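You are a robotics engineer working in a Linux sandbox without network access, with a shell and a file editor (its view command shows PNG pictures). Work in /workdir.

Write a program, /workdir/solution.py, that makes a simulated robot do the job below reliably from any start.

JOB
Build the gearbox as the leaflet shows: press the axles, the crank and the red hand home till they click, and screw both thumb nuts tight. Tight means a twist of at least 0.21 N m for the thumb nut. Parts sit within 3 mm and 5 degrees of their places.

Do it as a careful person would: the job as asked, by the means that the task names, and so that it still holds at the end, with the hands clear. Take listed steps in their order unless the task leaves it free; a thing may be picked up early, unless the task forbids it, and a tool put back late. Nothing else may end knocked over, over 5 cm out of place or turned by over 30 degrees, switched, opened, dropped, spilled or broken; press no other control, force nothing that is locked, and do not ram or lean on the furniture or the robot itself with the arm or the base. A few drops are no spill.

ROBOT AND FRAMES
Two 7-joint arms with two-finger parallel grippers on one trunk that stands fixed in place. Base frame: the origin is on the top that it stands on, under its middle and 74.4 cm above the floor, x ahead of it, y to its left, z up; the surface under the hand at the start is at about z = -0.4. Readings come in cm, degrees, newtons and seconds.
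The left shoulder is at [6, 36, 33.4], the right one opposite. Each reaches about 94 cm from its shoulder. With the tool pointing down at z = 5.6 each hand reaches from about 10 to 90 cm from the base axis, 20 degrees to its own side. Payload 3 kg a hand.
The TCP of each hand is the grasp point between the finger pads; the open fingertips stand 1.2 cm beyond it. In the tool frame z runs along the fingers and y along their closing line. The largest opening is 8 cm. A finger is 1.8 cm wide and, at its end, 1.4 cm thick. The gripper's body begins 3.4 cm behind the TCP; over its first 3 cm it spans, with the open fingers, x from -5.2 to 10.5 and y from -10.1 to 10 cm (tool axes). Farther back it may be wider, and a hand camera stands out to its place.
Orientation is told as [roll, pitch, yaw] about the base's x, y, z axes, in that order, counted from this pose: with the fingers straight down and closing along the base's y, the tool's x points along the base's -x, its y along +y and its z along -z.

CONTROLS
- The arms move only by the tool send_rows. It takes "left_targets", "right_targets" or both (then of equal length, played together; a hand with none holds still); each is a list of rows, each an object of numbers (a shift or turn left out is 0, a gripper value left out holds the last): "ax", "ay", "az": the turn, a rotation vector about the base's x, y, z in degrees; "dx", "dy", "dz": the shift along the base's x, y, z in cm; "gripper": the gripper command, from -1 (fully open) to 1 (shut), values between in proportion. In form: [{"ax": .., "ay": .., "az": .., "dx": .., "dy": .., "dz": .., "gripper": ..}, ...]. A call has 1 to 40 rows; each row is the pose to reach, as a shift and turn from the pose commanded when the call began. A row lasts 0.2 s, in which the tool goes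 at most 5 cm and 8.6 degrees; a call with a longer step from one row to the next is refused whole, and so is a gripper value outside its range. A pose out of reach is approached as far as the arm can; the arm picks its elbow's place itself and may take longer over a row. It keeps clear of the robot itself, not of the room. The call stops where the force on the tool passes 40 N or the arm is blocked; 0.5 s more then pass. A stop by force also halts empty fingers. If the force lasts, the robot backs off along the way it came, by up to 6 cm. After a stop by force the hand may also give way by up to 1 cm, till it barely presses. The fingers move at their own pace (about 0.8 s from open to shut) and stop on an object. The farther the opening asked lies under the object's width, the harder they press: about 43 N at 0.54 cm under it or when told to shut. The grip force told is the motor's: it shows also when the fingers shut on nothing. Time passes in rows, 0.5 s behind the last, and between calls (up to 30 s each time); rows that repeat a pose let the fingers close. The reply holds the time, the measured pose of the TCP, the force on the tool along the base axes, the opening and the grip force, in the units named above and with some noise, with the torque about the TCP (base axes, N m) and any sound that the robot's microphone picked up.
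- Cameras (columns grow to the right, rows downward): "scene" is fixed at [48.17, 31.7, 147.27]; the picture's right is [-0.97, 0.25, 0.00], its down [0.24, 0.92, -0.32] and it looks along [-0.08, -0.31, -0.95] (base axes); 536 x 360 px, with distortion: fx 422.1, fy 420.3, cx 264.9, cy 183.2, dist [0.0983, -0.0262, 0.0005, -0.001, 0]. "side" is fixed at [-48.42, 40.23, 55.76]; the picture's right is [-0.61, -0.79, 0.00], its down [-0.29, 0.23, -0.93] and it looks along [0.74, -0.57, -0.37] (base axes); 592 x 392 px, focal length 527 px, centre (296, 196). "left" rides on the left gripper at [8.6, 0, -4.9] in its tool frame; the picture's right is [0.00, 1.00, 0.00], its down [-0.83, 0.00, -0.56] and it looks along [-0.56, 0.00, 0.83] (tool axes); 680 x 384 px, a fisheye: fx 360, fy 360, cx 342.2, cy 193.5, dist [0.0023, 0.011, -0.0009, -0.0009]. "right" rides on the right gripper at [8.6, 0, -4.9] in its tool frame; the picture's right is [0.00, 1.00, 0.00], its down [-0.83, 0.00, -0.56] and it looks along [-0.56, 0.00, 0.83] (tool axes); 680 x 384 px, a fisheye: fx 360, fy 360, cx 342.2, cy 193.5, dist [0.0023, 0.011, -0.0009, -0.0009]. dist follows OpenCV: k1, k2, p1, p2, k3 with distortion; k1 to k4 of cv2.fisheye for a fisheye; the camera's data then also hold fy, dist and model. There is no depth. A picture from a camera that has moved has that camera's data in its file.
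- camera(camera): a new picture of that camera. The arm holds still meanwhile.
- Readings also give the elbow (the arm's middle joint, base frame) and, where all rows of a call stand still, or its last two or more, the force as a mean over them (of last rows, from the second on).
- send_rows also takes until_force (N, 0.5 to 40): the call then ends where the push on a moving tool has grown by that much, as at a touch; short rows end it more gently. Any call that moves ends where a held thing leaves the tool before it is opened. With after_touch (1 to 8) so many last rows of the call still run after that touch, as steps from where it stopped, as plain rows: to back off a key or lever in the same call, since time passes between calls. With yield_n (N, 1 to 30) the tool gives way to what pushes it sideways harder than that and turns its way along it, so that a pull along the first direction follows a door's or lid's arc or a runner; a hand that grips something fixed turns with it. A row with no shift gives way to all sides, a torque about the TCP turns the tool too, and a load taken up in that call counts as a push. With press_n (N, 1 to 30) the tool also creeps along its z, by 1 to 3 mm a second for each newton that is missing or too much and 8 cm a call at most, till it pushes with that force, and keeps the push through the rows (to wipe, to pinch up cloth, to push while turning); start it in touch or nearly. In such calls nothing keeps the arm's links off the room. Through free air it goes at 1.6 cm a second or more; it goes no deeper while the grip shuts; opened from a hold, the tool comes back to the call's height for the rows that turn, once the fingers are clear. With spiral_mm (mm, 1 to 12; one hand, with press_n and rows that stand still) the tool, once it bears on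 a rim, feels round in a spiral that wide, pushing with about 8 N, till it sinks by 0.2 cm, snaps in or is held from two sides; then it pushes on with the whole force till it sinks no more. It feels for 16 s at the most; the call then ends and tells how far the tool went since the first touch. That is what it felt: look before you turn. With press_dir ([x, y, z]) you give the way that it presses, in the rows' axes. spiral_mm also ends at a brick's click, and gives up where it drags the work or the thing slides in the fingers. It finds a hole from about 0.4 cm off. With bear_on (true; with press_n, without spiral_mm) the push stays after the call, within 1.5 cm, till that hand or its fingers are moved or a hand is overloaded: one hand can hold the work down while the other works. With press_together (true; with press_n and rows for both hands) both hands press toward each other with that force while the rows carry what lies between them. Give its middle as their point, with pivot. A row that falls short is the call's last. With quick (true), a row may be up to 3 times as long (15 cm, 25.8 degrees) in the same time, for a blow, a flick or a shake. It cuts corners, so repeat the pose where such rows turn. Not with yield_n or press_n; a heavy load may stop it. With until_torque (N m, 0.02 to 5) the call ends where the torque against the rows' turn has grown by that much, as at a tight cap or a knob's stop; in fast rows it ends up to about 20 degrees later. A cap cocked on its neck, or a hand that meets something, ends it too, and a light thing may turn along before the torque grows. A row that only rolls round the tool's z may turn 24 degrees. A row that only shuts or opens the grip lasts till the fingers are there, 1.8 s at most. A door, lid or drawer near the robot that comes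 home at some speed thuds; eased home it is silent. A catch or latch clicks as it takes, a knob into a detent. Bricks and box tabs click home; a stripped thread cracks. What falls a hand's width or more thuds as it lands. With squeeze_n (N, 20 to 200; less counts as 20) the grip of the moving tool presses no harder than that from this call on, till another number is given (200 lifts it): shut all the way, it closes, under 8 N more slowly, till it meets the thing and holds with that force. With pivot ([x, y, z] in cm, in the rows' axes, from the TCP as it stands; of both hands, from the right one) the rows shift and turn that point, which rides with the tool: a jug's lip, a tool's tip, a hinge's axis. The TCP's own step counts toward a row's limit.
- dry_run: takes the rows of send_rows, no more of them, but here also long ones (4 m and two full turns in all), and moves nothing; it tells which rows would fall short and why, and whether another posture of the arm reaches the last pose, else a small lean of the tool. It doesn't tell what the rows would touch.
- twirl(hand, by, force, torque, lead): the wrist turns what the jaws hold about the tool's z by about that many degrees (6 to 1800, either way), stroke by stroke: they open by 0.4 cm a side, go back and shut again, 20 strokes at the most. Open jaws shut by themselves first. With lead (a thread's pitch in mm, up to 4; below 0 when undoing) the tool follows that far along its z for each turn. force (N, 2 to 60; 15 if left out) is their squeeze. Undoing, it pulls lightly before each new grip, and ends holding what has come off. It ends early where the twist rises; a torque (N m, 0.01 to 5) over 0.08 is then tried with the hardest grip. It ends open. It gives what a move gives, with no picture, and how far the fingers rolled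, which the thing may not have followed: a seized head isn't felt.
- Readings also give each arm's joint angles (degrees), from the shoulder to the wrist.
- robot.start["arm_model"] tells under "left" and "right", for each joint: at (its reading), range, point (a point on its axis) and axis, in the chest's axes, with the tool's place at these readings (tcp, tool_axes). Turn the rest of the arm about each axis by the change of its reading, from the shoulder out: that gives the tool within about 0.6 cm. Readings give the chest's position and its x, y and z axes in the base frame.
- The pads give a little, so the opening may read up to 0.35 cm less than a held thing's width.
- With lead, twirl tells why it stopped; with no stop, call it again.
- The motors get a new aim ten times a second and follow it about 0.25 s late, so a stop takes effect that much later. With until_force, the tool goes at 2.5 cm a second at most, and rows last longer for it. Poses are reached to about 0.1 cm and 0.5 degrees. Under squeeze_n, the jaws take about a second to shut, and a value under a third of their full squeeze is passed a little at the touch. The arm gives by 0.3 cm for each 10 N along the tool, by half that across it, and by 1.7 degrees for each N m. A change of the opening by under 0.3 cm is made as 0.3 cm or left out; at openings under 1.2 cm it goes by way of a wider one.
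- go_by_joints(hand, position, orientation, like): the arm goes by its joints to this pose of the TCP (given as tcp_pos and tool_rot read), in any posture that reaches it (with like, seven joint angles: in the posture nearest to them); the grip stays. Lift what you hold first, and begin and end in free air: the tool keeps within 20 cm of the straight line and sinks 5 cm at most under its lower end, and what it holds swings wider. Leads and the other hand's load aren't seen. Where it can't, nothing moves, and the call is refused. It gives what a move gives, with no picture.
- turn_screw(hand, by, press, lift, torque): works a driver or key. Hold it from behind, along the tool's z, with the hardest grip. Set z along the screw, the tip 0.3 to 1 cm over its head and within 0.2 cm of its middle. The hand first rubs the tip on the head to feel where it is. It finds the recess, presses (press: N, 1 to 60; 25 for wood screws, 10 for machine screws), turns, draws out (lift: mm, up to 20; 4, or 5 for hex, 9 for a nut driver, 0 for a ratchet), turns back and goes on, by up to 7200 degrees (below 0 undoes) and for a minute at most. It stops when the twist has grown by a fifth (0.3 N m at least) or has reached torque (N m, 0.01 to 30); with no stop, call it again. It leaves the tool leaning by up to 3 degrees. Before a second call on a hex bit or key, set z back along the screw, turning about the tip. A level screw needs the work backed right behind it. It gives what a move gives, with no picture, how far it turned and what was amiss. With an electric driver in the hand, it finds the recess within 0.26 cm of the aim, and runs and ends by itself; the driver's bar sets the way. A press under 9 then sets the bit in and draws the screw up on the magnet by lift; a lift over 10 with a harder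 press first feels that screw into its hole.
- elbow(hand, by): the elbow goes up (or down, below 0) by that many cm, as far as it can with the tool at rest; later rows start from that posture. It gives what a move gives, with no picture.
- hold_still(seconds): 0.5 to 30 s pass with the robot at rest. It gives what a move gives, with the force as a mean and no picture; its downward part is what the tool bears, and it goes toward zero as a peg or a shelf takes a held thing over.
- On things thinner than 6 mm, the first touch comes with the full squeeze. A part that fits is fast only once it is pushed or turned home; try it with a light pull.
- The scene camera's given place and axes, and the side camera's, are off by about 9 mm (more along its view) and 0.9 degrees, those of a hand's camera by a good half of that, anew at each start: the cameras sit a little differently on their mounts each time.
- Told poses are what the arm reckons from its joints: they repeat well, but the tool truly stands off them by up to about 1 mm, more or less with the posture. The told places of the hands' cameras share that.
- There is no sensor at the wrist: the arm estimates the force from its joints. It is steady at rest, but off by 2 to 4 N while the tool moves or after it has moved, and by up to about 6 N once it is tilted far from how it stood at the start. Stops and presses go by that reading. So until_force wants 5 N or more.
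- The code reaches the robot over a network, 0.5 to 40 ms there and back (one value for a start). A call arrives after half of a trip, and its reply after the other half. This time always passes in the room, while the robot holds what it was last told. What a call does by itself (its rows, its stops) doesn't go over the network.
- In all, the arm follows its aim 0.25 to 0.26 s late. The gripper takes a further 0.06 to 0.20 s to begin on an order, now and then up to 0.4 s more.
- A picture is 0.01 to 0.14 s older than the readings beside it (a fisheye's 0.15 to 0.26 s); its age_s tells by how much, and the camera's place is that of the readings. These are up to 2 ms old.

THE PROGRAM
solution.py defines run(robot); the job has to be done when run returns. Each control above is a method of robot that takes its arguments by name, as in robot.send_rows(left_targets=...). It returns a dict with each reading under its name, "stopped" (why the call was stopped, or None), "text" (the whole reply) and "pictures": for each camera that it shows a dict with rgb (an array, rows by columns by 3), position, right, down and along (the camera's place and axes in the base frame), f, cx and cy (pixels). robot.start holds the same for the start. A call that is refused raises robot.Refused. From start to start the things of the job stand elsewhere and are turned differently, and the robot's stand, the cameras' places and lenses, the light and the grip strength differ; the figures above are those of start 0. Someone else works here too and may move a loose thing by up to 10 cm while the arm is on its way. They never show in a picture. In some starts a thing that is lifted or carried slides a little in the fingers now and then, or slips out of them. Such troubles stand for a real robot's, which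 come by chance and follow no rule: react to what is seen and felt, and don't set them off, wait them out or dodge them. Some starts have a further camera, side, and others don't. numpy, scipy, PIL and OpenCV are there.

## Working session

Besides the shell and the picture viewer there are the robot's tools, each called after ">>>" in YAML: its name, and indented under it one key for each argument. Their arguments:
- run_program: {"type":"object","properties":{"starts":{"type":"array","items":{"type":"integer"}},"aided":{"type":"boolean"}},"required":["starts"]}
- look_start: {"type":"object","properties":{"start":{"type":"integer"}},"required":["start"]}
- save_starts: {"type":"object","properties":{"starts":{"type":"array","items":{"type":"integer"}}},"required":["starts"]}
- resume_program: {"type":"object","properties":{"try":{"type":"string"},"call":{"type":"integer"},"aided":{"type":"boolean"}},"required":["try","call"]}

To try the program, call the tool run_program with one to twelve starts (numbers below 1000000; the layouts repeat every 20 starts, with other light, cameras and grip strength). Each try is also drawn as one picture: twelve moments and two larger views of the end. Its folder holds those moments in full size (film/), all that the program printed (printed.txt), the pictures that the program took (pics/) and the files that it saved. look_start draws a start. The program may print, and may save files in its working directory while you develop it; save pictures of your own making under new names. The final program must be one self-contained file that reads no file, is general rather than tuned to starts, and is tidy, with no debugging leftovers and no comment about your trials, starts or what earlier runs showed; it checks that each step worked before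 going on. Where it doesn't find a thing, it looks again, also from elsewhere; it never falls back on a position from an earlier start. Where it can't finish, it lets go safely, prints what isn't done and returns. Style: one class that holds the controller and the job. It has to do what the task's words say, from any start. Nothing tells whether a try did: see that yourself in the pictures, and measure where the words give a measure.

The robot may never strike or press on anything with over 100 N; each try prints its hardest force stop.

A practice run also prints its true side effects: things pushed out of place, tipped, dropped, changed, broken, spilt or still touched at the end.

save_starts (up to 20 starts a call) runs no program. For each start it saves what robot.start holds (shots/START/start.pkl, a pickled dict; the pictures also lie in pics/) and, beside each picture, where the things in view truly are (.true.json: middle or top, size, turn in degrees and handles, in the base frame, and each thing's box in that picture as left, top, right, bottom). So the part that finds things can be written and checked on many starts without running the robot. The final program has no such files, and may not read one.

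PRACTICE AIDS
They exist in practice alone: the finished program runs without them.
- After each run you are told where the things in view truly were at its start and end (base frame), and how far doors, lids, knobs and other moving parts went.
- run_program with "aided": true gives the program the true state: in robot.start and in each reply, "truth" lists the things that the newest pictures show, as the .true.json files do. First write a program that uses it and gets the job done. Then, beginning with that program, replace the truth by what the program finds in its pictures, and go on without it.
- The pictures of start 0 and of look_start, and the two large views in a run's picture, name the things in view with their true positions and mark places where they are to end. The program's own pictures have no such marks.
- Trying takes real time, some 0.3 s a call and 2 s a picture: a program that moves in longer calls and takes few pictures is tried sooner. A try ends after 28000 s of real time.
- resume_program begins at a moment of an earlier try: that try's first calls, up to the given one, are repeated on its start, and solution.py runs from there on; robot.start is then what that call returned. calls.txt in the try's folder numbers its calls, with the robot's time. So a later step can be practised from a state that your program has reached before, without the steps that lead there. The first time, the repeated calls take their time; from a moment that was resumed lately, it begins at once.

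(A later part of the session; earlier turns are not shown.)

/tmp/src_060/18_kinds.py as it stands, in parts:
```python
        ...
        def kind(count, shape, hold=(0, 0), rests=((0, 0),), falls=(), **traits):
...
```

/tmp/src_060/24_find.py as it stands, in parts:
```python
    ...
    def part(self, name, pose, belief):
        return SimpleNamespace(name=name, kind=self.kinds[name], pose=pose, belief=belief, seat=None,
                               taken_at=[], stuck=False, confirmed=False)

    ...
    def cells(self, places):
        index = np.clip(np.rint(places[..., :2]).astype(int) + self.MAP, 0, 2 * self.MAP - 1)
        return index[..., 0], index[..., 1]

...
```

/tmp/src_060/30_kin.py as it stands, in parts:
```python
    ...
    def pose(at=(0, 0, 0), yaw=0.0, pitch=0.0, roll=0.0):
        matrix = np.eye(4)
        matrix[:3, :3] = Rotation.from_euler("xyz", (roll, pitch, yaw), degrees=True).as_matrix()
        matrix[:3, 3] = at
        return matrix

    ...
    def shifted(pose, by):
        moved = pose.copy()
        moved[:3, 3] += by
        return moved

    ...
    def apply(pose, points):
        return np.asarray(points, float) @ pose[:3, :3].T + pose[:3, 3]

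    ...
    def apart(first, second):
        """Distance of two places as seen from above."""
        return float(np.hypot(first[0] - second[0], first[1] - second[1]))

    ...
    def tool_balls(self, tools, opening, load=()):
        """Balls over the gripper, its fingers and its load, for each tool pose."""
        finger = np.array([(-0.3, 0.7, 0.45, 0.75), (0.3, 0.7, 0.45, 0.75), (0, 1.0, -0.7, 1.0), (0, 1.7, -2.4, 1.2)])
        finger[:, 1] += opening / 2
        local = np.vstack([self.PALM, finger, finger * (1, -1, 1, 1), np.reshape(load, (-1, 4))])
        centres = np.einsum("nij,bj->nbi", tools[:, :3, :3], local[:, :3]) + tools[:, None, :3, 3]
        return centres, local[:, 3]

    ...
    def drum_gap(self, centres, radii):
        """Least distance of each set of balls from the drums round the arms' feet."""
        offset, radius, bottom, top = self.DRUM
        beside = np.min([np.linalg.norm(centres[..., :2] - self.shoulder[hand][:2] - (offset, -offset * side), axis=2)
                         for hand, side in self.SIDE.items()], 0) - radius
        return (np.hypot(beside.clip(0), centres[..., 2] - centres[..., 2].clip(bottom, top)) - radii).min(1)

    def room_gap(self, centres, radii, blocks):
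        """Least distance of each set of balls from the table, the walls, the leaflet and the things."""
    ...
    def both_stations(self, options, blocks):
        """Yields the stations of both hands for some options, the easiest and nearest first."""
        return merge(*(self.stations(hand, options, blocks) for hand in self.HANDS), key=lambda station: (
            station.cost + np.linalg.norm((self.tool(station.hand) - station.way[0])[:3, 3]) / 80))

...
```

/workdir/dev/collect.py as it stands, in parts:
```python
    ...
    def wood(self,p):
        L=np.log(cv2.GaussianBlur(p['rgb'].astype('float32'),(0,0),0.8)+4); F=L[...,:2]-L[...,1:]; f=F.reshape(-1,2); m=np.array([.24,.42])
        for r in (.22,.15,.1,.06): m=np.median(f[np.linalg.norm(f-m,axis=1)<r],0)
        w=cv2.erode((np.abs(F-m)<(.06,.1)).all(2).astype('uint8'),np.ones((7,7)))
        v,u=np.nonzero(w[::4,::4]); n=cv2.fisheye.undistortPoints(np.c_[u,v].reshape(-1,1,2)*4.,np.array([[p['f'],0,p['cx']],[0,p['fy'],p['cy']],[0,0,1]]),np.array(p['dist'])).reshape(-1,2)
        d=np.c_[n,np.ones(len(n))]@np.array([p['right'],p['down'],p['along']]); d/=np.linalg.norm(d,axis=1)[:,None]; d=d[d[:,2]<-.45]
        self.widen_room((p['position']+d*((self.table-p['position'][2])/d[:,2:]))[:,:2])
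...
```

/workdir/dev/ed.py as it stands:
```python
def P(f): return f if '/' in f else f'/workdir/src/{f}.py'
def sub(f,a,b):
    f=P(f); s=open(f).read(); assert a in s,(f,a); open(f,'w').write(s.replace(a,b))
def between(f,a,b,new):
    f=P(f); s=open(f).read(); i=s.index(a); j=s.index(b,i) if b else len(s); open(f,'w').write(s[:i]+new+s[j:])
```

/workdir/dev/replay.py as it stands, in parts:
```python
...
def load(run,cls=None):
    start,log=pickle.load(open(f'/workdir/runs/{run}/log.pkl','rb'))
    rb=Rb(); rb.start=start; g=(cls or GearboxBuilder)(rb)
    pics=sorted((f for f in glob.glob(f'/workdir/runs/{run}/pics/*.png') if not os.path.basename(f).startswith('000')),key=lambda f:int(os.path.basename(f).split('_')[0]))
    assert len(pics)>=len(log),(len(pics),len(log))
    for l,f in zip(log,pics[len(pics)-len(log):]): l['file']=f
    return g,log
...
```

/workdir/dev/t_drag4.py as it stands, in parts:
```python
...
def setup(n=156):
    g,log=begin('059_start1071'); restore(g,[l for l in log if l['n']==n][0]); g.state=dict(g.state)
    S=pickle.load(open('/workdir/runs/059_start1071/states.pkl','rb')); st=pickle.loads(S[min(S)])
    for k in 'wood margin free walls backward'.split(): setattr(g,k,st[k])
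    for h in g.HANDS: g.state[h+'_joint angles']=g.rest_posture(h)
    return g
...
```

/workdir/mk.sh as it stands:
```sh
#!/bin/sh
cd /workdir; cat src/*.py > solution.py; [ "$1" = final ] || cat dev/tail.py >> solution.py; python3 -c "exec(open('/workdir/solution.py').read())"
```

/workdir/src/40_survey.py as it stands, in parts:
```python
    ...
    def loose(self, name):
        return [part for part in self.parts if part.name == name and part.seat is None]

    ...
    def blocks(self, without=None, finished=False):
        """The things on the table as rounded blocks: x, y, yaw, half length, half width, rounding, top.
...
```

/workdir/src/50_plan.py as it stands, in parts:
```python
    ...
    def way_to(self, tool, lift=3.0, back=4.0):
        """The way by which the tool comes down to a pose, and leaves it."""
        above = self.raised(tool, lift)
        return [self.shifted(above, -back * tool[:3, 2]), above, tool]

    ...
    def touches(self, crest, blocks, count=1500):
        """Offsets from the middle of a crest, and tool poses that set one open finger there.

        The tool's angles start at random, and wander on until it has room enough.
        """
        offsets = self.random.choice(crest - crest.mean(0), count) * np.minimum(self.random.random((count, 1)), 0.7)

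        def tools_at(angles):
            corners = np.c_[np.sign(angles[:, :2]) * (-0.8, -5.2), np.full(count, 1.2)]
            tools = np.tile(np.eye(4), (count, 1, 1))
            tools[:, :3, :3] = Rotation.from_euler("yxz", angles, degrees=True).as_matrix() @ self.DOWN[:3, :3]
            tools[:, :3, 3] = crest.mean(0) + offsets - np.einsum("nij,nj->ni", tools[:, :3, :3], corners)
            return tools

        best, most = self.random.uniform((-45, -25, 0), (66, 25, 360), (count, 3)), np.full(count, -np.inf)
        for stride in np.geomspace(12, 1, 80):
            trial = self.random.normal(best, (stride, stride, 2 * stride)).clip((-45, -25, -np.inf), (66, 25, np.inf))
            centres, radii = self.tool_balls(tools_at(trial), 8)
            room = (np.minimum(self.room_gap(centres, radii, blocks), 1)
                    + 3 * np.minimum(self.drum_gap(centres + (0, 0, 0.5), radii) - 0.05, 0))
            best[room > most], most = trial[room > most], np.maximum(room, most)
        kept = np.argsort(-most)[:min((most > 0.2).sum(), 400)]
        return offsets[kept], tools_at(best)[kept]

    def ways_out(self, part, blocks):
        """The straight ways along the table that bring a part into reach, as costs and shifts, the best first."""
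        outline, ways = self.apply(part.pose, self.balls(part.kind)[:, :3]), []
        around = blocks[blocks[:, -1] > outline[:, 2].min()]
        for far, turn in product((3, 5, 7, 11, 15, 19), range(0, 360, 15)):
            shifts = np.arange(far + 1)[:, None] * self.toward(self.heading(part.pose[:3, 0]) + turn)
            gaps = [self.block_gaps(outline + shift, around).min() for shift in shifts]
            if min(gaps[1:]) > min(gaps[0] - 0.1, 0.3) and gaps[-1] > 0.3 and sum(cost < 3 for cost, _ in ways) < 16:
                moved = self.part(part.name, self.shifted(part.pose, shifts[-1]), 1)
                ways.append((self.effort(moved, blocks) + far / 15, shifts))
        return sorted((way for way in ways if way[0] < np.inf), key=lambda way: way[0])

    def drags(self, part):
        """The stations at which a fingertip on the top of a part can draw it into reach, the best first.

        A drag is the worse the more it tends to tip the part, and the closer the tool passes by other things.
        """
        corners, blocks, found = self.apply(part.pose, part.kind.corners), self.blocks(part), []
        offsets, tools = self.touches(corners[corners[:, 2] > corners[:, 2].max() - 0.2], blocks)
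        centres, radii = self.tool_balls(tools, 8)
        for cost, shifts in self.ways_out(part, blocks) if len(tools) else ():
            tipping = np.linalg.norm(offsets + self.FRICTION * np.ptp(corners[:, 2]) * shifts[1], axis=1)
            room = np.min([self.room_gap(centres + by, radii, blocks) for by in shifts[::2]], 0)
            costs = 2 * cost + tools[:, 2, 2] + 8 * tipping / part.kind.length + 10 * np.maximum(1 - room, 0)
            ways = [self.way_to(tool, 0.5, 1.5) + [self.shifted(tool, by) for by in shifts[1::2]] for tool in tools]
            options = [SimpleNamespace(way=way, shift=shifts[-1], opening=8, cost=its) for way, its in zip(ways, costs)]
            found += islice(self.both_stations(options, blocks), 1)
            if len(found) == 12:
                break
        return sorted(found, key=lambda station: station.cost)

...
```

>>> run_program:
  starts: [131,171]
  aided: true

```text
start 131: the program ran to its end; ended at 1240 s after 525 calls; force stops 0; side effects: none; picture: runs/062_start131/film.png
truly, at the start (base frame, cm): gearbox base middle [25.1, 24.3, 5.3], turned -130.0 degrees; short brass collar middle [13.3, 28.0, 0.4], turned -107.0 degrees; short brass collar middle [8.2, 18.9, 0.4], turned -35.0 degrees; medium brass collar middle [-10.7, -11.3, 1.0], turned -155.0 degrees; tall brass collar middle [6.3, 14.0, 1.5], turned -20.0 degrees; input pinion middle [45.1, 62.5, 3.4], turned -134.0 degrees; double gear middle [11.8, 1.9, 2.1], turned -37.0 degrees; double gear middle [23.9, 47.8, 1.5], turned -88.0 degrees; output gear middle [9.5, -12.1, 2.6], turned 30.0 degrees; pillar sleeve middle [44.8, 52.6, 2.6], turned -64.0 degrees; pillar sleeve middle [-0.3, -14.6, 2.6], turned -143.0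 degrees; wooden bridge middle [39.8, 15.0, 0.4], turned -116.0 degrees; scale ring middle [38.2, -15.3, 0.4], turned -145.0 degrees; steel axle middle [51.6, 45.9, 4.3], turned 127.0 degrees; steel axle middle [48.5, 43.5, 4.3], turned 127.0 degrees; steel axle middle [45.3, 41.1, 4.3], turned 127.0 degrees
truly, at the end (base frame, cm): gearbox base middle [25.1, 24.3, 5.3], turned -130.0 degrees; short brass collar middle [13.0, 28.3, 0.4], turned -114.0 degrees; short brass collar middle [30.4, 30.5, 2.4], turned -77.0 degrees; medium brass collar middle [-10.7, -11.3, 1.0], turned -155.0 degrees; tall brass collar middle [24.0, 4.0, 1.5], turned 72.0 degrees; input pinion middle [45.1, 62.5, 3.4], turned -134.0 degrees; double gear middle [11.8, 1.9, 2.1], turned -37.0 degrees; double gear middle [23.9, 47.8, 1.5], turned -88.0 degrees; output gear middle [9.5, -12.1, 2.6], turned 30.0 degrees; pillar sleeve middle [44.8, 52.6, 2.6], turned -64.0 degrees; pillar sleeve middle [-0.3, -14.6, 2.6], turned -143.0 degrees; wooden bridge middle [39.8, 15.0, 0.4], turned -116.0 degrees; scale ring middle [38.2, -15.3, 0.4], turned -145.0 degrees; steel axle middle [26.9, 26.4, 4.5], turned 80.0 degrees; steel axle middle [19.9, 18.1, 4.5], turned 96.0 degrees; steel axle middle [23.3, 22.3, 4.5], turned 64.0 degrees

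start 171: the program ran to its end; ended at 684 s after 330 calls; force stops 0; side effects: none; picture: runs/062_start171/film.png
truly, at the start (base frame, cm): gearbox base middle [25.7, 17.3, 4.6], turned -130.0 degrees; short brass collar middle [13.9, 21.0, -0.3], turned -107.0 degrees; short brass collar middle [8.8, 11.9, -0.3], turned -35.0 degrees; medium brass collar middle [-10.2, -18.3, 0.3], turned -155.0 degrees; tall brass collar middle [6.9, 6.9, 0.8], turned -20.0 degrees; input pinion middle [45.7, 55.4, 2.7], turned -134.0 degrees; double gear middle [12.3, -5.2, 1.4], turned -37.0 degrees; double gear middle [24.5, 40.7, 0.8], turned -88.0 degrees; output gear middle [10.1, -19.1, 1.9], turned 30.0 degrees; pillar sleeve middle [45.4, 45.5, 1.9], turned -64.0 degrees; pillar sleeve middle [0.2, -21.6, 1.9], turned -143.0 degrees; wooden bridge middle [40.3, 8.0, -0.3], turned -116.0 degrees; scale ring middle [38.8, -22.3, -0.3], turned -145.0 degrees; steel axle middle [52.2, 38.8, 3.6], turned 127.0 degrees; steel axle middle [49.0, 36.4, 3.6], turned 127.0 degrees; steel axle middle [45.8, 34.0, 3.6], turned 127.0 degrees
truly, at the end (base frame, cm): gearbox base middle [25.7, 17.3, 4.6], turned -130.0 degrees; short brass collar middle [31.0, 23.5, 1.7], turned -130.0 degrees; short brass collar middle [27.4, 19.4, 1.7], turned -10.0 degrees; medium brass collar middle [-10.2, -18.3, 0.3], turned -155.0 degrees; tall brass collar middle [23.9, -4.0, 0.8], turned -20.0 degrees; input pinion middle [45.7, 55.4, 2.7], turned -134.0 degrees; double gear middle [12.3, -5.2, 1.4], turned -37.0 degrees; double gear middle [24.5, 40.7, 0.8], turned -88.0 degrees; output gear middle [10.1, -19.1, 1.9], turned 30.0 degrees; pillar sleeve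 middle [45.4, 45.5, 1.9], turned -64.0 degrees; pillar sleeve middle [0.2, -21.6, 1.9], turned -143.0 degrees; wooden bridge middle [40.3, 8.0, -0.3], turned -116.0 degrees; scale ring middle [38.8, -22.3, -0.3], turned -145.0 degrees; steel axle middle [20.4, 11.0, 3.8], turned 96.0 degrees; steel axle middle [23.9, 15.2, 3.8], turned 156.0 degrees; steel axle middle [27.5, 19.3, 3.8], turned 141.0 degrees
```

```bash
cd /workdir; grep -v "^    #\|^part" runs/062_start131/printed.txt | cut -c1-170 | grep -v "^ *$" | sed -n 7,26p;  grep -A13 "^  drag" runs/062_start131/printed.txt | cut -c1-130 | grep -v "go_b\|look" | tail -n 36
```

```text
  pick tall collar right [ 6.54 14.08 -0.01] tilt 20 w 1.8 cost 3.24 [ 30.  27.  50. 138.  -2.  26.  87.]
  agree pick 0.9
  picked: op 1.74 held [-0.92 -0.    2.94]
  put down tall collar [24.    4.   -0.01] 1.0
  drag short collar right [5.84 3.86 0.  ] [-22.  -6. 139.] [11.05 22.41  2.97] [ 48.  38.  31. 129. -10.   3. -59.]
Setback: no hand got at the short collar.
  located short collar [14.18 22.81  0.01] -> [13.6  22.81  0.01] up 1.0 belief 0.61
  pick short collar right [13.6  22.81  0.01] tilt -20 w 1.8 cost 2.78 [-141.  -35. -142.  126.   -7.   17.  -62.]
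  agree pick 0.8
  picked: op 1.68 held [ 0.4  -0.    1.51]
  put down short collar [28.   10.   -0.01] 1.0
  drag short collar right [4.95 0.7  0.  ] [-28.  -9. 107.] [18.52 29.2   3.22] [ 65.  41.  12. 119.  -6.  -7. -31.]
Setback: no hand got at the short collar.
  located short collar [18.38 28.73 -0.  ] -> [13.12 28.5   0.01] up 1.0 belief 0.85
STEP 0 # 206 axle -8.175 t 537.7 real 685 base [25.11 24.39  0.  ] -130.51
  pick axle right [42.2  38.78  0.46] tilt -20 w 0.8 cost 0.52 [62. 52.  2. 73. -1. 36. -3.]
  agree pick 0.95
  picked: op 0.78 held [2.11 0.   6.06]
The axle has clicked home.
STEP 1 # 242 axle -2.725 t 613.7 real 737 base [25.22 24.54 -0.01] -130.54
  drag short collar right [5.84 3.86 0.  ] [-22.  -6. 139.] [11.05 22.41  2.97] [ 48.  38.  31. 129. -10.   3. -59.]
    #122 r send  [24.23  5.48  9.92] [ 0.1 19.7 82.1] F [-1.3  0.4 -2. ] Tz -0.06 op 8.0 0.1  
    #125 r send  [11.03 22.4   3.48] [ -6.7 -21.7 141.7] F [ 0.3 -0.6 -0.4] Tz 0.31 op 8.0 0.0  
    #126 r send {'until_force': 7} [10.99 22.42  2.97] [ -6.5 -21.7 141.6] F [ 0.6 -0.6  0.8] Tz 0.16 op 8.0 0.1 the force on the 
    #127 r send  [11.02 22.43  3.2 ] [ -6.7 -21.7 141.7] F [ 0.4 -0.9 -1.1] Tz 0.02 op 8.0 0.0  
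    #128 r send {'until_force': 7} [11.01 22.42  2.96] [ -6.5 -21.7 141.6] F [ 1.  -0.6  0.6] Tz 0.14 op 8.0 0.0 the force on the 
    #129 r send  [11.02 22.43  2.92] [ -6.1 -21.7 141.5] F [ 0.6 -1.4  6.3] Tz 0.15 op 8.0 0.0  
    #130 r send {'until_force': 30} [16.75 26.25  2.91] [ -5.8 -22.  141.3] F [-3.  -2.4  8. ] Tz 0.11 op 8.0 0.1  
    #131 r send  [16.75 26.25  2.91] [ -5.8 -22.  141.3] F [-3.  -2.3  8. ] Tz 0.09 op 8.0 0.1  
    #132 r send  [16.89 26.2   3.85] [ -6.6 -22.  141.6] F [-0.4  1.2 -0.5] Tz 0.13 op 8.0 0.1  
    #133 r send  [17.28 25.78  5.22] [ -6.7 -22.  141.7] F [0.3 0.7 0.9] Tz 0.06 op 8.0 0.0  
Setback: no hand got at the short collar.
--
  drag short collar right [4.95 0.7  0.  ] [-28.  -9. 107.] [18.52 29.2   3.22] [ 65.  41.  12. 119.  -6.  -7. -31.]
    #180 r send  [27.71  8.49  8.39] [ -0.2 -20.2  78.5] F [-0.3 -1.2 -1.4] Tz 0.04 op 7.95 0.1  
    #183 r send  [18.5  29.23  3.76] [-10.  -27.2 112.2] F [ 0.8 -0.7 -0.3] Tz 0.28 op 7.95 0.0  
    #184 r send {'until_force': 7} [18.47 29.23  3.24] [ -9.7 -27.2 112.2] F [ 1.4 -0.5  0.4] Tz 0.45 op 7.95 0.0 the force on the
    #185 r send  [18.49 29.22  3.51] [ -9.8 -27.2 112.2] F [0.2 0.  0.3] Tz 0.21 op 7.95 0.0  
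    #186 r send {'until_force': 7} [18.46 29.22  3.24] [ -9.6 -27.2 112.2] F [-0.9 -0.3  2.1] Tz 0.21 op 7.95 0.1 the force on the
    #187 r send  [18.47 29.21  3.22] [ -9.4 -27.4 112. ] F [-1.  -0.2  5.4] Tz 0.2 op 7.95 0.1  
    #188 r send {'until_force': 30} [23.46 29.91  2.96] [-10.  -27.2 111.9] F [0.5 0.3 0.6] Tz 0.09 op 7.95 0.1  
    #189 r send  [23.45 29.91  2.96] [-10.  -27.2 111.9] F [0.5 0.4 0.6] Tz 0.1 op 7.95 0.1  
    #190 r send  [23.45 29.88  4.13] [-10.1 -27.2 111.8] F [ 0.7  0.5 -0.1] Tz 0.15 op 7.95 0.1  
    #191 r send  [23.4  29.17  5.38] [-10.1 -27.2 111.9] F [ 0.2  0.6 -0.4] Tz 0.12 op 7.95 0.1  
Setback: no hand got at the short collar.
```

```bash
cd /workdir; cat > dev/t_drag5.py <<'E'
from t_drag4 import *
def gaps(g,P,top,b):
    tools=np.tile(np.eye(4),(len(P),1,1)); tools[:,:3,:3]=Rotation.from_euler('yxz',P[:,:3],degrees=True).as_matrix()@g.DOWN[:3,:3]
    corners=np.c_[np.sign(P[:,:2])*(-.8,-5.2),np.full(len(P),1.2)]
    tools[:,:3,3]=top+np.c_[P[:,3:5],np.zeros(len(P))]-np.einsum('nij,nj->ni',tools[:,:3,:3],corners)
    B=g.tool_balls(tools,8); return g.drum_gap(B[0]+(0,0,.5),B[1]),g.room_gap(*B,b),tools
g=setup(); part=min(g.loose('short collar'),key=lambda p:g.apart(p.pose[:3,3],g.shoulder['left'])); b=g.blocks(part); rng=np.random.default_rng(0)
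loc=np.c_[g.tool_balls(np.eye(4)[None],8)[0][0],g.tool_balls(np.eye(4)[None],8)[1]]
def limits(t):
    C,R=g.tool_balls(t[None],8); d=[g.drum_gap(C[:,[k]]+(0,0,.5),R[[k]])[0] for k in range(len(R))]; r=[g.room_gap(C[:,[k]],R[[k]],b)[0] for k in range(len(R))]
    return ' drum '+' '.join(f'{loc[k].round(1).tolist()}{d[k]:.1f}' for k in np.argsort(d)[:2])+' room '+' '.join(f'{loc[k].round(1).tolist()}{r[k]:.1f}' for k in np.argsort(r)[:2])
top=np.r_[13.3,28,part.pose[2,3]+1]
for rad in (.1,.35):
    print(rad)
    for yaw in range(0,360,45):
      for sg in (1,-1):
        P=rng.uniform((0,-30,yaw,-.6,-.6),(75,30,yaw+45,.6,.6),(300,5))*(sg,1,1,1,1)
        for k in range(14):
            P[:,3:5]*=np.minimum(1,rad/np.linalg.norm(P[:,3:5],axis=1))[:,None]; P[:,2]=P[:,2].clip(yaw,yaw+45)
            d,r,T=gaps(g,P,top,b); s=np.minimum(r,1.2)+5*np.minimum(d,0); o=s.argsort()[::-1][:20]; best=(P[o[0]].round(1),d[o[0]].round(2),r[o[0]].round(2)); t=T[o[0]]
            P=np.repeat(P[o],15,0)+rng.normal(0,1,(300,5))*(6,6,8,.2,.2)*.8**k
        if best[1]>-.05 and best[2]>-.3:
            print('   ',*best,[s.hand for s in g.both_stations([SimpleNamespace(way=g.way_to(g.shifted(t,(.03,-.03,0)),.5,1.5),opening=8,cost=0)],b)],limits(t),flush=True)
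E
cd dev; OMP_NUM_THREADS=1 python3 t_drag5.py; cat t_dry2.py fresh_dry.py | head -60
```

```text
0.1
    [ 53.9 -11.5   0.    0.1  -0.1] -0.01 -0.12 []  drum [0.3, 4.7, 0.4, 0.8]-0.0 [1.0, 9.2, -4.4, 1.0]-0.0 room [-4.7, 1.2, -5.0, 0.7]-0.1 [-4.7, -1.2, -5.0, 0.7]0.4
    [ 46.8   6.1 270.    0.1  -0.1] -0.02 0.42 []  drum [0.3, -4.7, 0.4, 0.8]-0.0 [1.0, -9.2, -4.4, 1.0]-0.0 room [-4.7, -1.2, -5.0, 0.7]0.4 [-0.3, 4.7, 0.4, 0.8]0.4
    [ 52.4 -10.7 358.6   0.1  -0.1] -0.01 0.03 []  drum [0.3, 4.7, 0.4, 0.8]-0.0 [1.0, 9.2, -4.4, 1.0]-0.0 room [-4.7, 1.2, -5.0, 0.7]0.0 [1.0, -9.2, -4.4, 1.0]0.0
0.35
    [ 51.8 -15.6   0.    0.3  -0.1] -0.0 0.41 ['left', 'right']  drum [1.0, 9.2, -4.4, 1.0]-0.0 [8.8, 1.2, -5.0, 0.7]0.0 room [-4.7, 1.2, -5.0, 0.7]0.4 [1.0, -9.2, -4.4, 1.0]0.9
    [ 44.9  10.2 270.    0.1  -0.3] 0.0 0.93 []  drum [8.8, -1.2, -5.0, 0.7]0.0 [1.0, -9.2, -4.4, 1.0]0.0 room [-4.7, -1.2, -5.0, 0.7]0.9 [-0.3, 4.7, 0.4, 0.8]1.1
    [ 43.7   9.4 272.    0.3  -0.2] 0.01 1.01 []  drum [8.8, -1.2, -5.0, 0.7]0.0 [1.0, -9.2, -4.4, 1.0]0.0 room [-0.3, 4.7, 0.4, 0.8]1.0 [-4.7, -1.2, -5.0, 0.7]1.0
    [ 50.  -14.2 358.7   0.3  -0.1] 0.0 0.53 ['left', 'right']  drum [1.0, 9.2, -4.4, 1.0]0.0 [8.8, 1.2, -5.0, 0.7]0.0 room [1.0, -9.2, -4.4, 1.0]0.5 [-4.7, 1.2, -5.0, 0.7]0.5
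from why import *
import re
g,log=load('032_start31'); g.walls=np.array([[1,0,-500.]]); g.margin[:]=99
for h,P,J,b,pi,r in pickle.load(open('/workdir/runs/032_start31/dry.pkl','rb')):
    m=re.search(r'\(row (\d+): ([^;]*)',r['text']); k=int(m[1])-2 if m else 39; k=max(k,0)
    j=J
    for p in P[:k+1]:
        n=g.nearest_posture(h,p,j); j=n if n is not None else j
    fr=g.frames(h,j); a=g.arm_balls(fr); t=g.tool_balls(np.array([P[k]]),2.6); ob=g.robot_balls(h,j); L=g.ARM[:,0]
    gap=lambda x,B: g.ball_gap(*x,B[:,:3],B[:,3])[0]
    print(b,pi,P[k][2,3],'r %.1f'%g.apart(P[k][:3,3],g.shoulder[h]),(m[2] if m else 'free')[-22:],'l0 %.1f l12 %.1f wr %.1f'%(gap(t,ob[:2]),gap(t,ob[2:11]),gap((a[0][:,L>=5],a[1][L>=5]),ob[:11])),j[[1,3,5]].round())
import pickle
self.steps=[]; R=[]
def dry(h,bearing,pitch,z):
    a=self.shoulder[h]*(1,1,0)+self.toward(bearing)*24+(0,0,z); b=a-self.toward(bearing)*16
    T=self.pose(a,bearing+180*(pitch<0),pitch)@self.DOWN
    hi=self.shifted(T,self.toward(bearing)*4+(0,0,13))
    s=next(self.stations(h,[SimpleNamespace(way=[hi],cost=0)],self.scene(h),self.opening(h)),None)
    if not s or not self.travel(h,s.joints): print('no station',bearing,pitch); return
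    P=[T]+[self.shifted(T,(b-a)*(k+40)/78) for k in range(39)]
    rows=[dict(zip(("dx","dy","dz","ax","ay","az"),self.difference(p,self.aim[h]).tolist())) for p in P]
    r=self.robot.dry_run(**{h+'_targets':rows}); print('DRY',h,bearing,pitch,r['text'][r['text'].find('('):][:200])
    R.append((h,P,self.joints(h),bearing,pitch,{k:v for k,v in r.items() if k!='pictures'}))
self.park('right'); self.grip('left',2.6)
for bearing in (-135,-110,-90,-70,-50,-25,0,25,50,90):
    for pitch in (20,35,50,62,-24): dry('left',bearing,pitch,1.)
    dry('left',bearing,45,5.); dry('left',bearing,45,10.)
pickle.dump(R,open('dry.pkl','wb'))
```

```bash
cd /workdir/dev; cat > t_drag8.py <<'E'
from t_sup import *
import re
for f in sorted(glob.glob('/workdir/runs/*/printed.txt')):
    run=f.split('/')[-2]; txt=open(f).read()
    if '\n  drag ' not in txt: continue
    try: g,log=load(run)
    except Exception as e: print(run,e); continue
    for m in re.finditer(r"#(\d+) (\w) send  \[([^\]]*)\] \[([^\]]*)\] F \[([^\]]*)\][^\n]*op ([\d.]+)[^\n]*\n +#\d+ \w send \{'until_force': 30\} \[([^\]]*)\] \[[^\]]*\] F \[([^\]]*)\]",txt):
        n=int(m[1]); P,R,F,P2,F2=[np.array(m[k].split(),float) for k in (3,4,5,7,8)]; T=g.pose(P,*R[::-1])@g.DOWN; op=float(m[6])
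        C=g.apply(T,[(x,y*(op/2+1.2),1.2) for x in(-.8,.8) for y in(-1,1)]); c=C[C[:,2].argmin()]
        def near(ls,at):
            for l in ls:
                t=[t for t in l['truth'] or [] if 'base' not in t['name'] and g.apart(t['centre'],at)<1.6]
                if t: return t[0]
        a=near([l for l in log if l['n']<n][::-1][:12],c); 
        if not a: continue
        aft=[l for l in log if l['n']>n][:3]; b=near(aft,c+P2-P); s=near(aft,c)
        print(run,n,m[2],a['name'][:5],a['centre'][:2],Rotation.from_matrix((T@g.DOWN)[:3,:3]).as_euler('yxz',degrees=True).round(),'op',op,'off',(c-a['centre'])[:2].round(2),'by',(P2-P).round(1),F2,'OK' if b else 'FAIL',(b or s or {}).get('centre'))
E
OMP_NUM_THREADS=1 python3 t_drag8.py
```

```text
050_start51 105 r short [8.2, 18.9] [-20.  20. 117.] op 7.94 off [-0.25 -0.31] by [ 1.6  2.5 -0. ] [ 0.6 -2.   7.6] OK [9.7, 21.4, 0.4]
059_start1071 109 r short [8.2, 18.9] [-21.  -6. 140.] op 8.0 off [ 0.16 -0.5 ] by [ 3.9  2.9 -0. ] [-0.8 -0.4  6.2] OK [11.8, 21.8, 0.2]
059_start1071 149 l short [13.3, 28.0] [ 43.   6. -83.] op 8.0 off [ 0.49 -0.02] by [ 1.9 -2.1  0. ] [-3.4  4.2 10.7] FAIL [13.3, 28.0, 0.2]
059_start1071 176 r short [13.3, 28.0] [ 53. -17.  -1.] op 8.0 off [ 0.41 -0.16] by [4.8 0.5 0. ] [-2.8  1.1  4.1] FAIL [13.5, 28.0, 0.2]
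059_start1071 201 r short [13.5, 28.0] [-29.  -4. 121.] op 8.0 off [ 0.59 -0.06] by [-1.3 -4.6  0. ] [1.1 3.1 5.9] OK [12.1, 23.4, 0.2]
061_start131 162 r short [8.2, 18.9] [-17.  24. 119.] op 7.89 off [ 0.61 -0.41] by [-2.5  1.4 -0. ] [ 2.9 -3.2  7. ] OK [5.6, 20.2, 0.4]
061_start131 197 r short [13.3, 28.0] [-28. -10. 107.] op 7.97 off [ 0.66 -0.47] by [ 2.  -2.1 -0.3] [0.4 0.1 0.9] FAIL [13.2, 28.0, 0.4]
061_start131 272 r short [13.2, 28.0] [ 51. -14.  -0.] op 7.89 off [ 0.45 -0.17] by [6.3 2.6 0. ] [-3.4 -0.6  7.4] OK [19.6, 30.6, 0.4]
061_start51 104 r short [8.2, 18.9] [-22. -12. 144.] op 7.94 off [-0.39 -0.26] by [ 4.1  2.6 -0.2] [0.6 0.8 5.5] OK [12.0, 21.4, 0.4]
061_start51 140 r short [13.3, 28.0] [ 53. -17.  -1.] op 7.94 off [ 0.14 -0.48] by [ 6.5  2.2 -0. ] [-1.4  0.1  8.4] OK [19.7, 30.2, 0.4]
062_start131 129 r short [8.2, 18.9] [-22.  -6. 139.] op 8.0 off [-0.24 -0.48] by [ 5.7  3.8 -0. ] [-3.  -2.4  8. ] OK [13.7, 22.6, 0.4]
062_start131 187 r short [13.3, 28.0] [-28.  -8. 108.] op 7.95 off [ 0.53 -0.42] by [ 5.   0.7 -0.3] [0.5 0.3 0.6] FAIL [13.0, 28.3, 0.4]
```

```bash
cd /workdir; cat > /tmp/e.py <<'E'
import sys; sys.path.insert(0,'/workdir/dev')
from ed import *
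sub('50_plan','''            tipping = np.linalg.norm(offsets + self.FRICTION * np.ptp(corners[:, 2]) * shifts[1], axis=1)
''','''            lever = self.FRICTION * np.ptp(corners[:, 2]) * shifts[1]
            tipping = 2 * np.linalg.norm(offsets + lever, axis=1) / part.kind.length
''')
sub('50_plan','8 * tipping / part.kind.length + 10 *','12 * tipping ** 4 + 10 *')
E
python3 /tmp/e.py; cd dev; cat > t_drag9.py <<'E'
from t_drag7 import *
if __name__=='__main__':
    for o in Pool(2).imap(test,[('062_start131',178,at,s) for at in ((13.43,28.03),(13.3,28),(13.19,28.05),(13.0,28.3)) for s in (0,1)]+[('062_start131',100,(8.29,18.86),0),('062_start131',100,(8.15,19.0),1)]): print(o.split('\n')[0]+'\n'+'\n'.join(o.split('\n')[2:6]),flush=True)
E
OMP_NUM_THREADS=1 python3 t_drag9.py
```

```text
('062_start131', 178, (13.43, 28.03), 0) 46s
   left [5. 1.] cost 15.0 way [2.1] off [ 0.1 -0.2] [ 52. -14.  -1.] room 0.3 route 3
   left [6. 3.] cost 15.2 way [2.8] off [ 0.2 -0.4] [ 51. -16.  -1.] room 0.5 route 3
   left [6. 4.] cost 15.2 way [3.6] off [ 0.2 -0.4] [ 51. -16.  -1.] room 0.5 route 3
   left [ 5. -1.] cost 15.8 way [2.0] off [ 0.1 -0.2] [ 52. -14.  -1.] room 0.3 route 3
('062_start131', 178, (13.43, 28.03), 1) 46s
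   left [6. 3.] cost 16.2 way [2.8] off [ 0.1 -0.3] [ 53. -15.  -1.] room 0.3 route 3
   left [5. 1.] cost 16.3 way [2.1] off [ 0.1 -0.3] [ 53. -15.  -1.] room 0.3 route 3
   left [6. 4.] cost 16.5 way [3.6] off [ 0.  -0.6] [ 53. -17.  -1.] room 0.3 route 3
   left [ 2. -2.] cost 17.2 way [2.2] off [ 0.3 -0.1] [ 51. -13.  -2.] room 0.3 route 3
('062_start131', 178, (13.3, 28), 0) 46s
   left [6. 3.] cost 17.0 way [2.8] off [ 0.2 -0.3] [ 53. -15.  -2.] room 0.3 route 3
   left [5. 1.] cost 17.2 way [2.2] off [ 0.2 -0.3] [ 53. -15.  -2.] room 0.3 route 3
   left [6. 4.] cost 17.5 way [3.6] off [ 0.2 -0.3] [ 53. -15.  -2.] room 0.3 route 3
   left [ 5. -1.] cost 18.3 way [2.1] off [ 0.2 -0.3] [ 53. -15.  -2.] room 0.3 route 3
('062_start131', 178, (13.3, 28), 1) 46s
   left [6. 4.] cost 17.3 way [3.6] off [ 0.  -0.6] [ 54. -17.  -3.] room 0.2 route 3
   left [6. 3.] cost 17.4 way [2.8] off [ 0.  -0.6] [ 54. -17.  -3.] room 0.2 route 3
   left [5. 1.] cost 19.1 way [2.2] off [ 0.  -0.6] [ 54. -17.  -3.] room 0.2 route 3
   left [ 1. -3.] cost 21.9 way [2.2] off [0.6 0. ] [ 49. -13.  -0.] room 0.4 route 3
('062_start131', 178, (13.19, 28.05), 0) 45s
   left [6. 4.] cost 20.2 way [3.5] off [ 0.3 -0.3] [ 52. -15.  -1.] room 0.3 route 3
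   left [6. 3.] cost 21.6 way [2.8] off [ 0.3 -0.3] [ 52. -15.  -1.] room 0.3 route 3
   left [5. 1.] cost 23.3 way [2.2] off [ 0.3 -0.3] [ 52. -15.  -1.] room 0.3 route 3
   left [7. 1.] cost 24.4 way [2.7] off [ 0.3 -0.3] [ 52. -15.  -1.] room 0.2 route 3
('062_start131', 178, (13.19, 28.05), 1) 44s
   left [6. 3.] cost 21.0 way [2.8] off [ 0.2 -0.6] [ 53. -17.  -1.] room 0.3 route 3
   left [6. 4.] cost 22.7 way [3.5] off [ 0.4 -0.4] [ 52. -16.  -0.] room 0.4 route 3
   left [5. 1.] cost 24.1 way [2.2] off [ 0.2 -0.6] [ 53. -17.  -1.] room 0.3 route 3
   left [ 2. -2.] cost 27.0 way [2.2] off [0.6 0. ] [ 49. -12.  -1.] room 0.4 route 3
('062_start131', 178, (13.0, 28.3), 0) 42s

('062_start131', 178, (13.0, 28.3), 1) 43s

('062_start131', 100, (8.29, 18.86), 0) 101s
   left [-15.   3.] cost 5.7 way [2.2] off [ 0.6 -0. ] [ 26.  -1. -84.] room 1.0 route 5
   left [-19.   4.] cost 6.7 way [3.3] off [ 0.6 -0. ] [ 26.  -1. -84.] room 1.0 route 5
   right [-5. -2.] cost 7.0 way [2.8] off [0.6 0.2] [-19.  25. 124.] room 1.3 route 4
   right [2. 2.] cost 7.0 way [3.2] off [-0.2 -0.6] [-14.  15. 134.] room 0.2 route 3
('062_start131', 100, (8.15, 19.0), 1) 100s
   right [6. 4.] cost 4.8 way [2.1] off [-0.6 -0.2] [-23.  -8. 140.] room 1.3 route 3
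   right [4. 3.] cost 4.9 way [2.1] off [-0.6 -0.2] [-23.  -8. 140.] room 1.3 route 3
   left [-19.  -1.] cost 5.8 way [2.3] off [ 0.6 -0. ] [ 18.  -0. -43.] room 1.4 route 6
   left [-15.   3.] cost 5.9 way [2.2] off [ 0.4 -0. ] [ 24.  -1. -79.] room 1.4 route 4
```

```bash
cd /workdir/dev; cat > /tmp/t.py <<'E'
import sys; sys.path.insert(0,'/workdir/dev')
from t_drag7 import *
g,log=setup('062_start131',100)
for x in range(26,-22,-2): print(f'{x:3d}',''.join('#' if g.wood[g.cells(np.array([x,y]))] else '.' for y in range(60,-30,-1)))
print('   ',''.join(f'{y:<10d}' for y in range(60,-30,-10)))
E
OMP_NUM_THREADS=1 python3 /tmp/t.py
```

```text
 26 ##########################################################################################
 24 ##########################################################################################
 22 ##########################################################################################
 20 ##########################################################################################
 18 ##########################################################################################
 16 ##########################################################################################
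 14 ###############..............##########################################################...
 12 ###############..............##########################################################...
 10 ###############................########################################################...
  8 ###############...................#####################################################...
  6 .##############...................#####################################################...
  4 .##############...................#######################.......#######################...
  2 ......#########....................#####################..........#####################...
  0 ..#..#...#####....................#####################............####################...
 -2 #.........####....................######################...........####################...
 -4 .........#.###....................######################..........#####################...
 -6 ..#..#....##.#....................########################.......######################...
 -8 .#..#.##..........................#########################....########################...
-10 ..................................######################################################..
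-12 ...#.#....#..##..........#################################################################
-14 ..........#.............##################################################################
-16 ............##..........##################################################################
-18 ..........#.##.........####...############################################################
-20 ......#.....#.#......#.####..#.###########################################################
    60        50        40        30        20        10        0         -10       -20       
```

```bash
cd /workdir; cat > /tmp/e.py <<'E'
import sys; sys.path.insert(0,'/workdir/dev')
from ed import *
sub('50_plan','np.geomspace(12, 1, 80)','np.geomspace(12, 0.4, 140)')
sub('50_plan','''            if min(gaps[1:]) > min(gaps[0] - 0.1, 0.3) and gaps[-1] > 0.3 and sum(cost < 3 for cost, _ in ways) < 16:
''','''            clear = min(gaps[1:]) > min(gaps[0] - 0.1, 0.3) and gaps[-1] > 0.3
            if clear and self.wood[self.cells(outline + shifts[-1])].all() and sum(cost < 3 for cost, _ in ways) < 16:
''')
E
python3 /tmp/e.py; awk 'length>120{print FILENAME": "FNR}' src/*.py; cd dev; OMP_NUM_THREADS=1 python3 t_drag9.py | cut -c1-120; cd ..; ./mk.sh
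```

```text
('062_start131', 178, (13.43, 28.03), 0) 45s
   left [5. 1.] cost 13.8 way [2.1] off [ 0.  -0.3] [ 52. -15.  -2.] room 0.3 route 3
   left [6. 3.] cost 14.2 way [2.8] off [ 0.  -0.3] [ 52. -15.  -2.] room 0.3 route 3
   left [ 5. -1.] cost 14.6 way [2.0] off [ 0.  -0.3] [ 52. -15.  -2.] room 0.3 route 3
   left [6. 4.] cost 15.2 way [3.6] off [ 0.2 -0.3] [ 51. -15.  -1.] room 0.5 route 3
('062_start131', 178, (13.43, 28.03), 1) 45s
   left [5. 1.] cost 14.0 way [2.1] off [ 0.  -0.4] [ 52. -16.  -2.] room 0.3 route 3
   left [6. 3.] cost 14.2 way [2.8] off [ 0.  -0.4] [ 52. -16.  -2.] room 0.3 route 3
   left [6. 4.] cost 15.1 way [3.6] off [ 0.  -0.6] [ 53. -17.  -1.] room 0.4 route 3
   left [ 5. -1.] cost 15.3 way [2.0] off [ 0.  -0.4] [ 52. -16.  -2.] room 0.3 route 3
('062_start131', 178, (13.3, 28), 0) 43s
   left [5. 1.] cost 15.7 way [2.2] off [ 0.2 -0.2] [ 52. -15.  -1.] room 0.4 route 3
   left [6. 3.] cost 15.7 way [2.8] off [ 0.2 -0.2] [ 52. -15.  -1.] room 0.4 route 3
   left [6. 4.] cost 16.3 way [3.6] off [ 0.2 -0.2] [ 52. -15.  -1.] room 0.4 route 3
   left [ 5. -1.] cost 16.6 way [2.1] off [ 0.2 -0.2] [ 52. -15.  -1.] room 0.4 route 3
('062_start131', 178, (13.3, 28), 1) 42s
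   left [6. 3.] cost 16.2 way [2.8] off [ 0.1 -0.3] [ 53. -16.  -1.] room 0.3 route 3
   left [6. 4.] cost 16.4 way [3.6] off [ 0.  -0.6] [ 54. -18.  -2.] room 0.3 route 3
   left [5. 1.] cost 16.5 way [2.2] off [ 0.1 -0.3] [ 53. -16.  -1.] room 0.3 route 3
   left [7. 1.] cost 17.8 way [2.8] off [ 0.1 -0.3] [ 53. -16.  -1.] room 0.3 route 3
('062_start131', 178, (13.19, 28.05), 0) 39s
   left [6. 4.] cost 18.2 way [3.5] off [ 0.3 -0.3] [ 52. -15.  -1.] room 0.4 route 3
   left [6. 3.] cost 18.8 way [2.8] off [ 0.3 -0.3] [ 52. -15.  -1.] room 0.4 route 3
   left [5. 1.] cost 19.7 way [2.2] off [ 0.3 -0.3] [ 52. -15.  -1.] room 0.4 route 3
   left [7. 1.] cost 20.6 way [2.7] off [ 0.3 -0.3] [ 52. -15.  -1.] room 0.3 route 3
('062_start131', 178, (13.19, 28.05), 1) 38s
   left [6. 4.] cost 17.2 way [3.5] off [ 0.  -0.6] [ 54. -17.  -2.] room 0.2 route 3
   left [6. 3.] cost 17.6 way [2.8] off [ 0.  -0.6] [ 54. -17.  -2.] room 0.2 route 3
   left [5. 1.] cost 19.2 way [2.2] off [ 0.  -0.6] [ 54. -17.  -2.] room 0.2 route 3
   left [7. 1.] cost 20.1 way [2.7] off [ 0.  -0.6] [ 54. -17.  -2.] room 0.2 route 3
('062_start131', 178, (13.0, 28.3), 0) 36s

('062_start131', 178, (13.0, 28.3), 1) 34s

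('062_start131', 100, (8.29, 18.86), 0) 88s
   left [-19.  -1.] cost 6.0 way [2.4] off [ 0.6 -0. ] [ 23.  -9. -54.] room 1.5 route 5
   left [-15.   3.] cost 6.4 way [2.2] off [ 0.6 -0.2] [  45.   12. -165.] room 1.5 route 0
   right [2. 2.] cost 7.0 way [3.2] off [-0.2 -0.6] [-14.  15. 134.] room 0.2 route 4
   right [-5. -2.] cost 7.4 way [2.8] off [0.6 0.2] [-19.  25. 123.] room 1.3 route 3
('062_start131', 100, (8.15, 19.0), 1) 92s
   right [6. 4.] cost 4.8 way [2.1] off [-0.6 -0.2] [-23.  -6. 140.] room 1.3 route 3
   right [4. 3.] cost 4.9 way [2.1] off [-0.6 -0.2] [-23.  -6. 140.] room 1.3 route 3
   left [-19.  -1.] cost 5.8 way [2.3] off [ 0.6 -0. ] [ 18.  -0. -43.] room 1.4 route 6
   left [-15.   3.] cost 5.9 way [2.2] off [ 0.4 -0. ] [ 24.  -1. -79.] room 1.4 route 4
```

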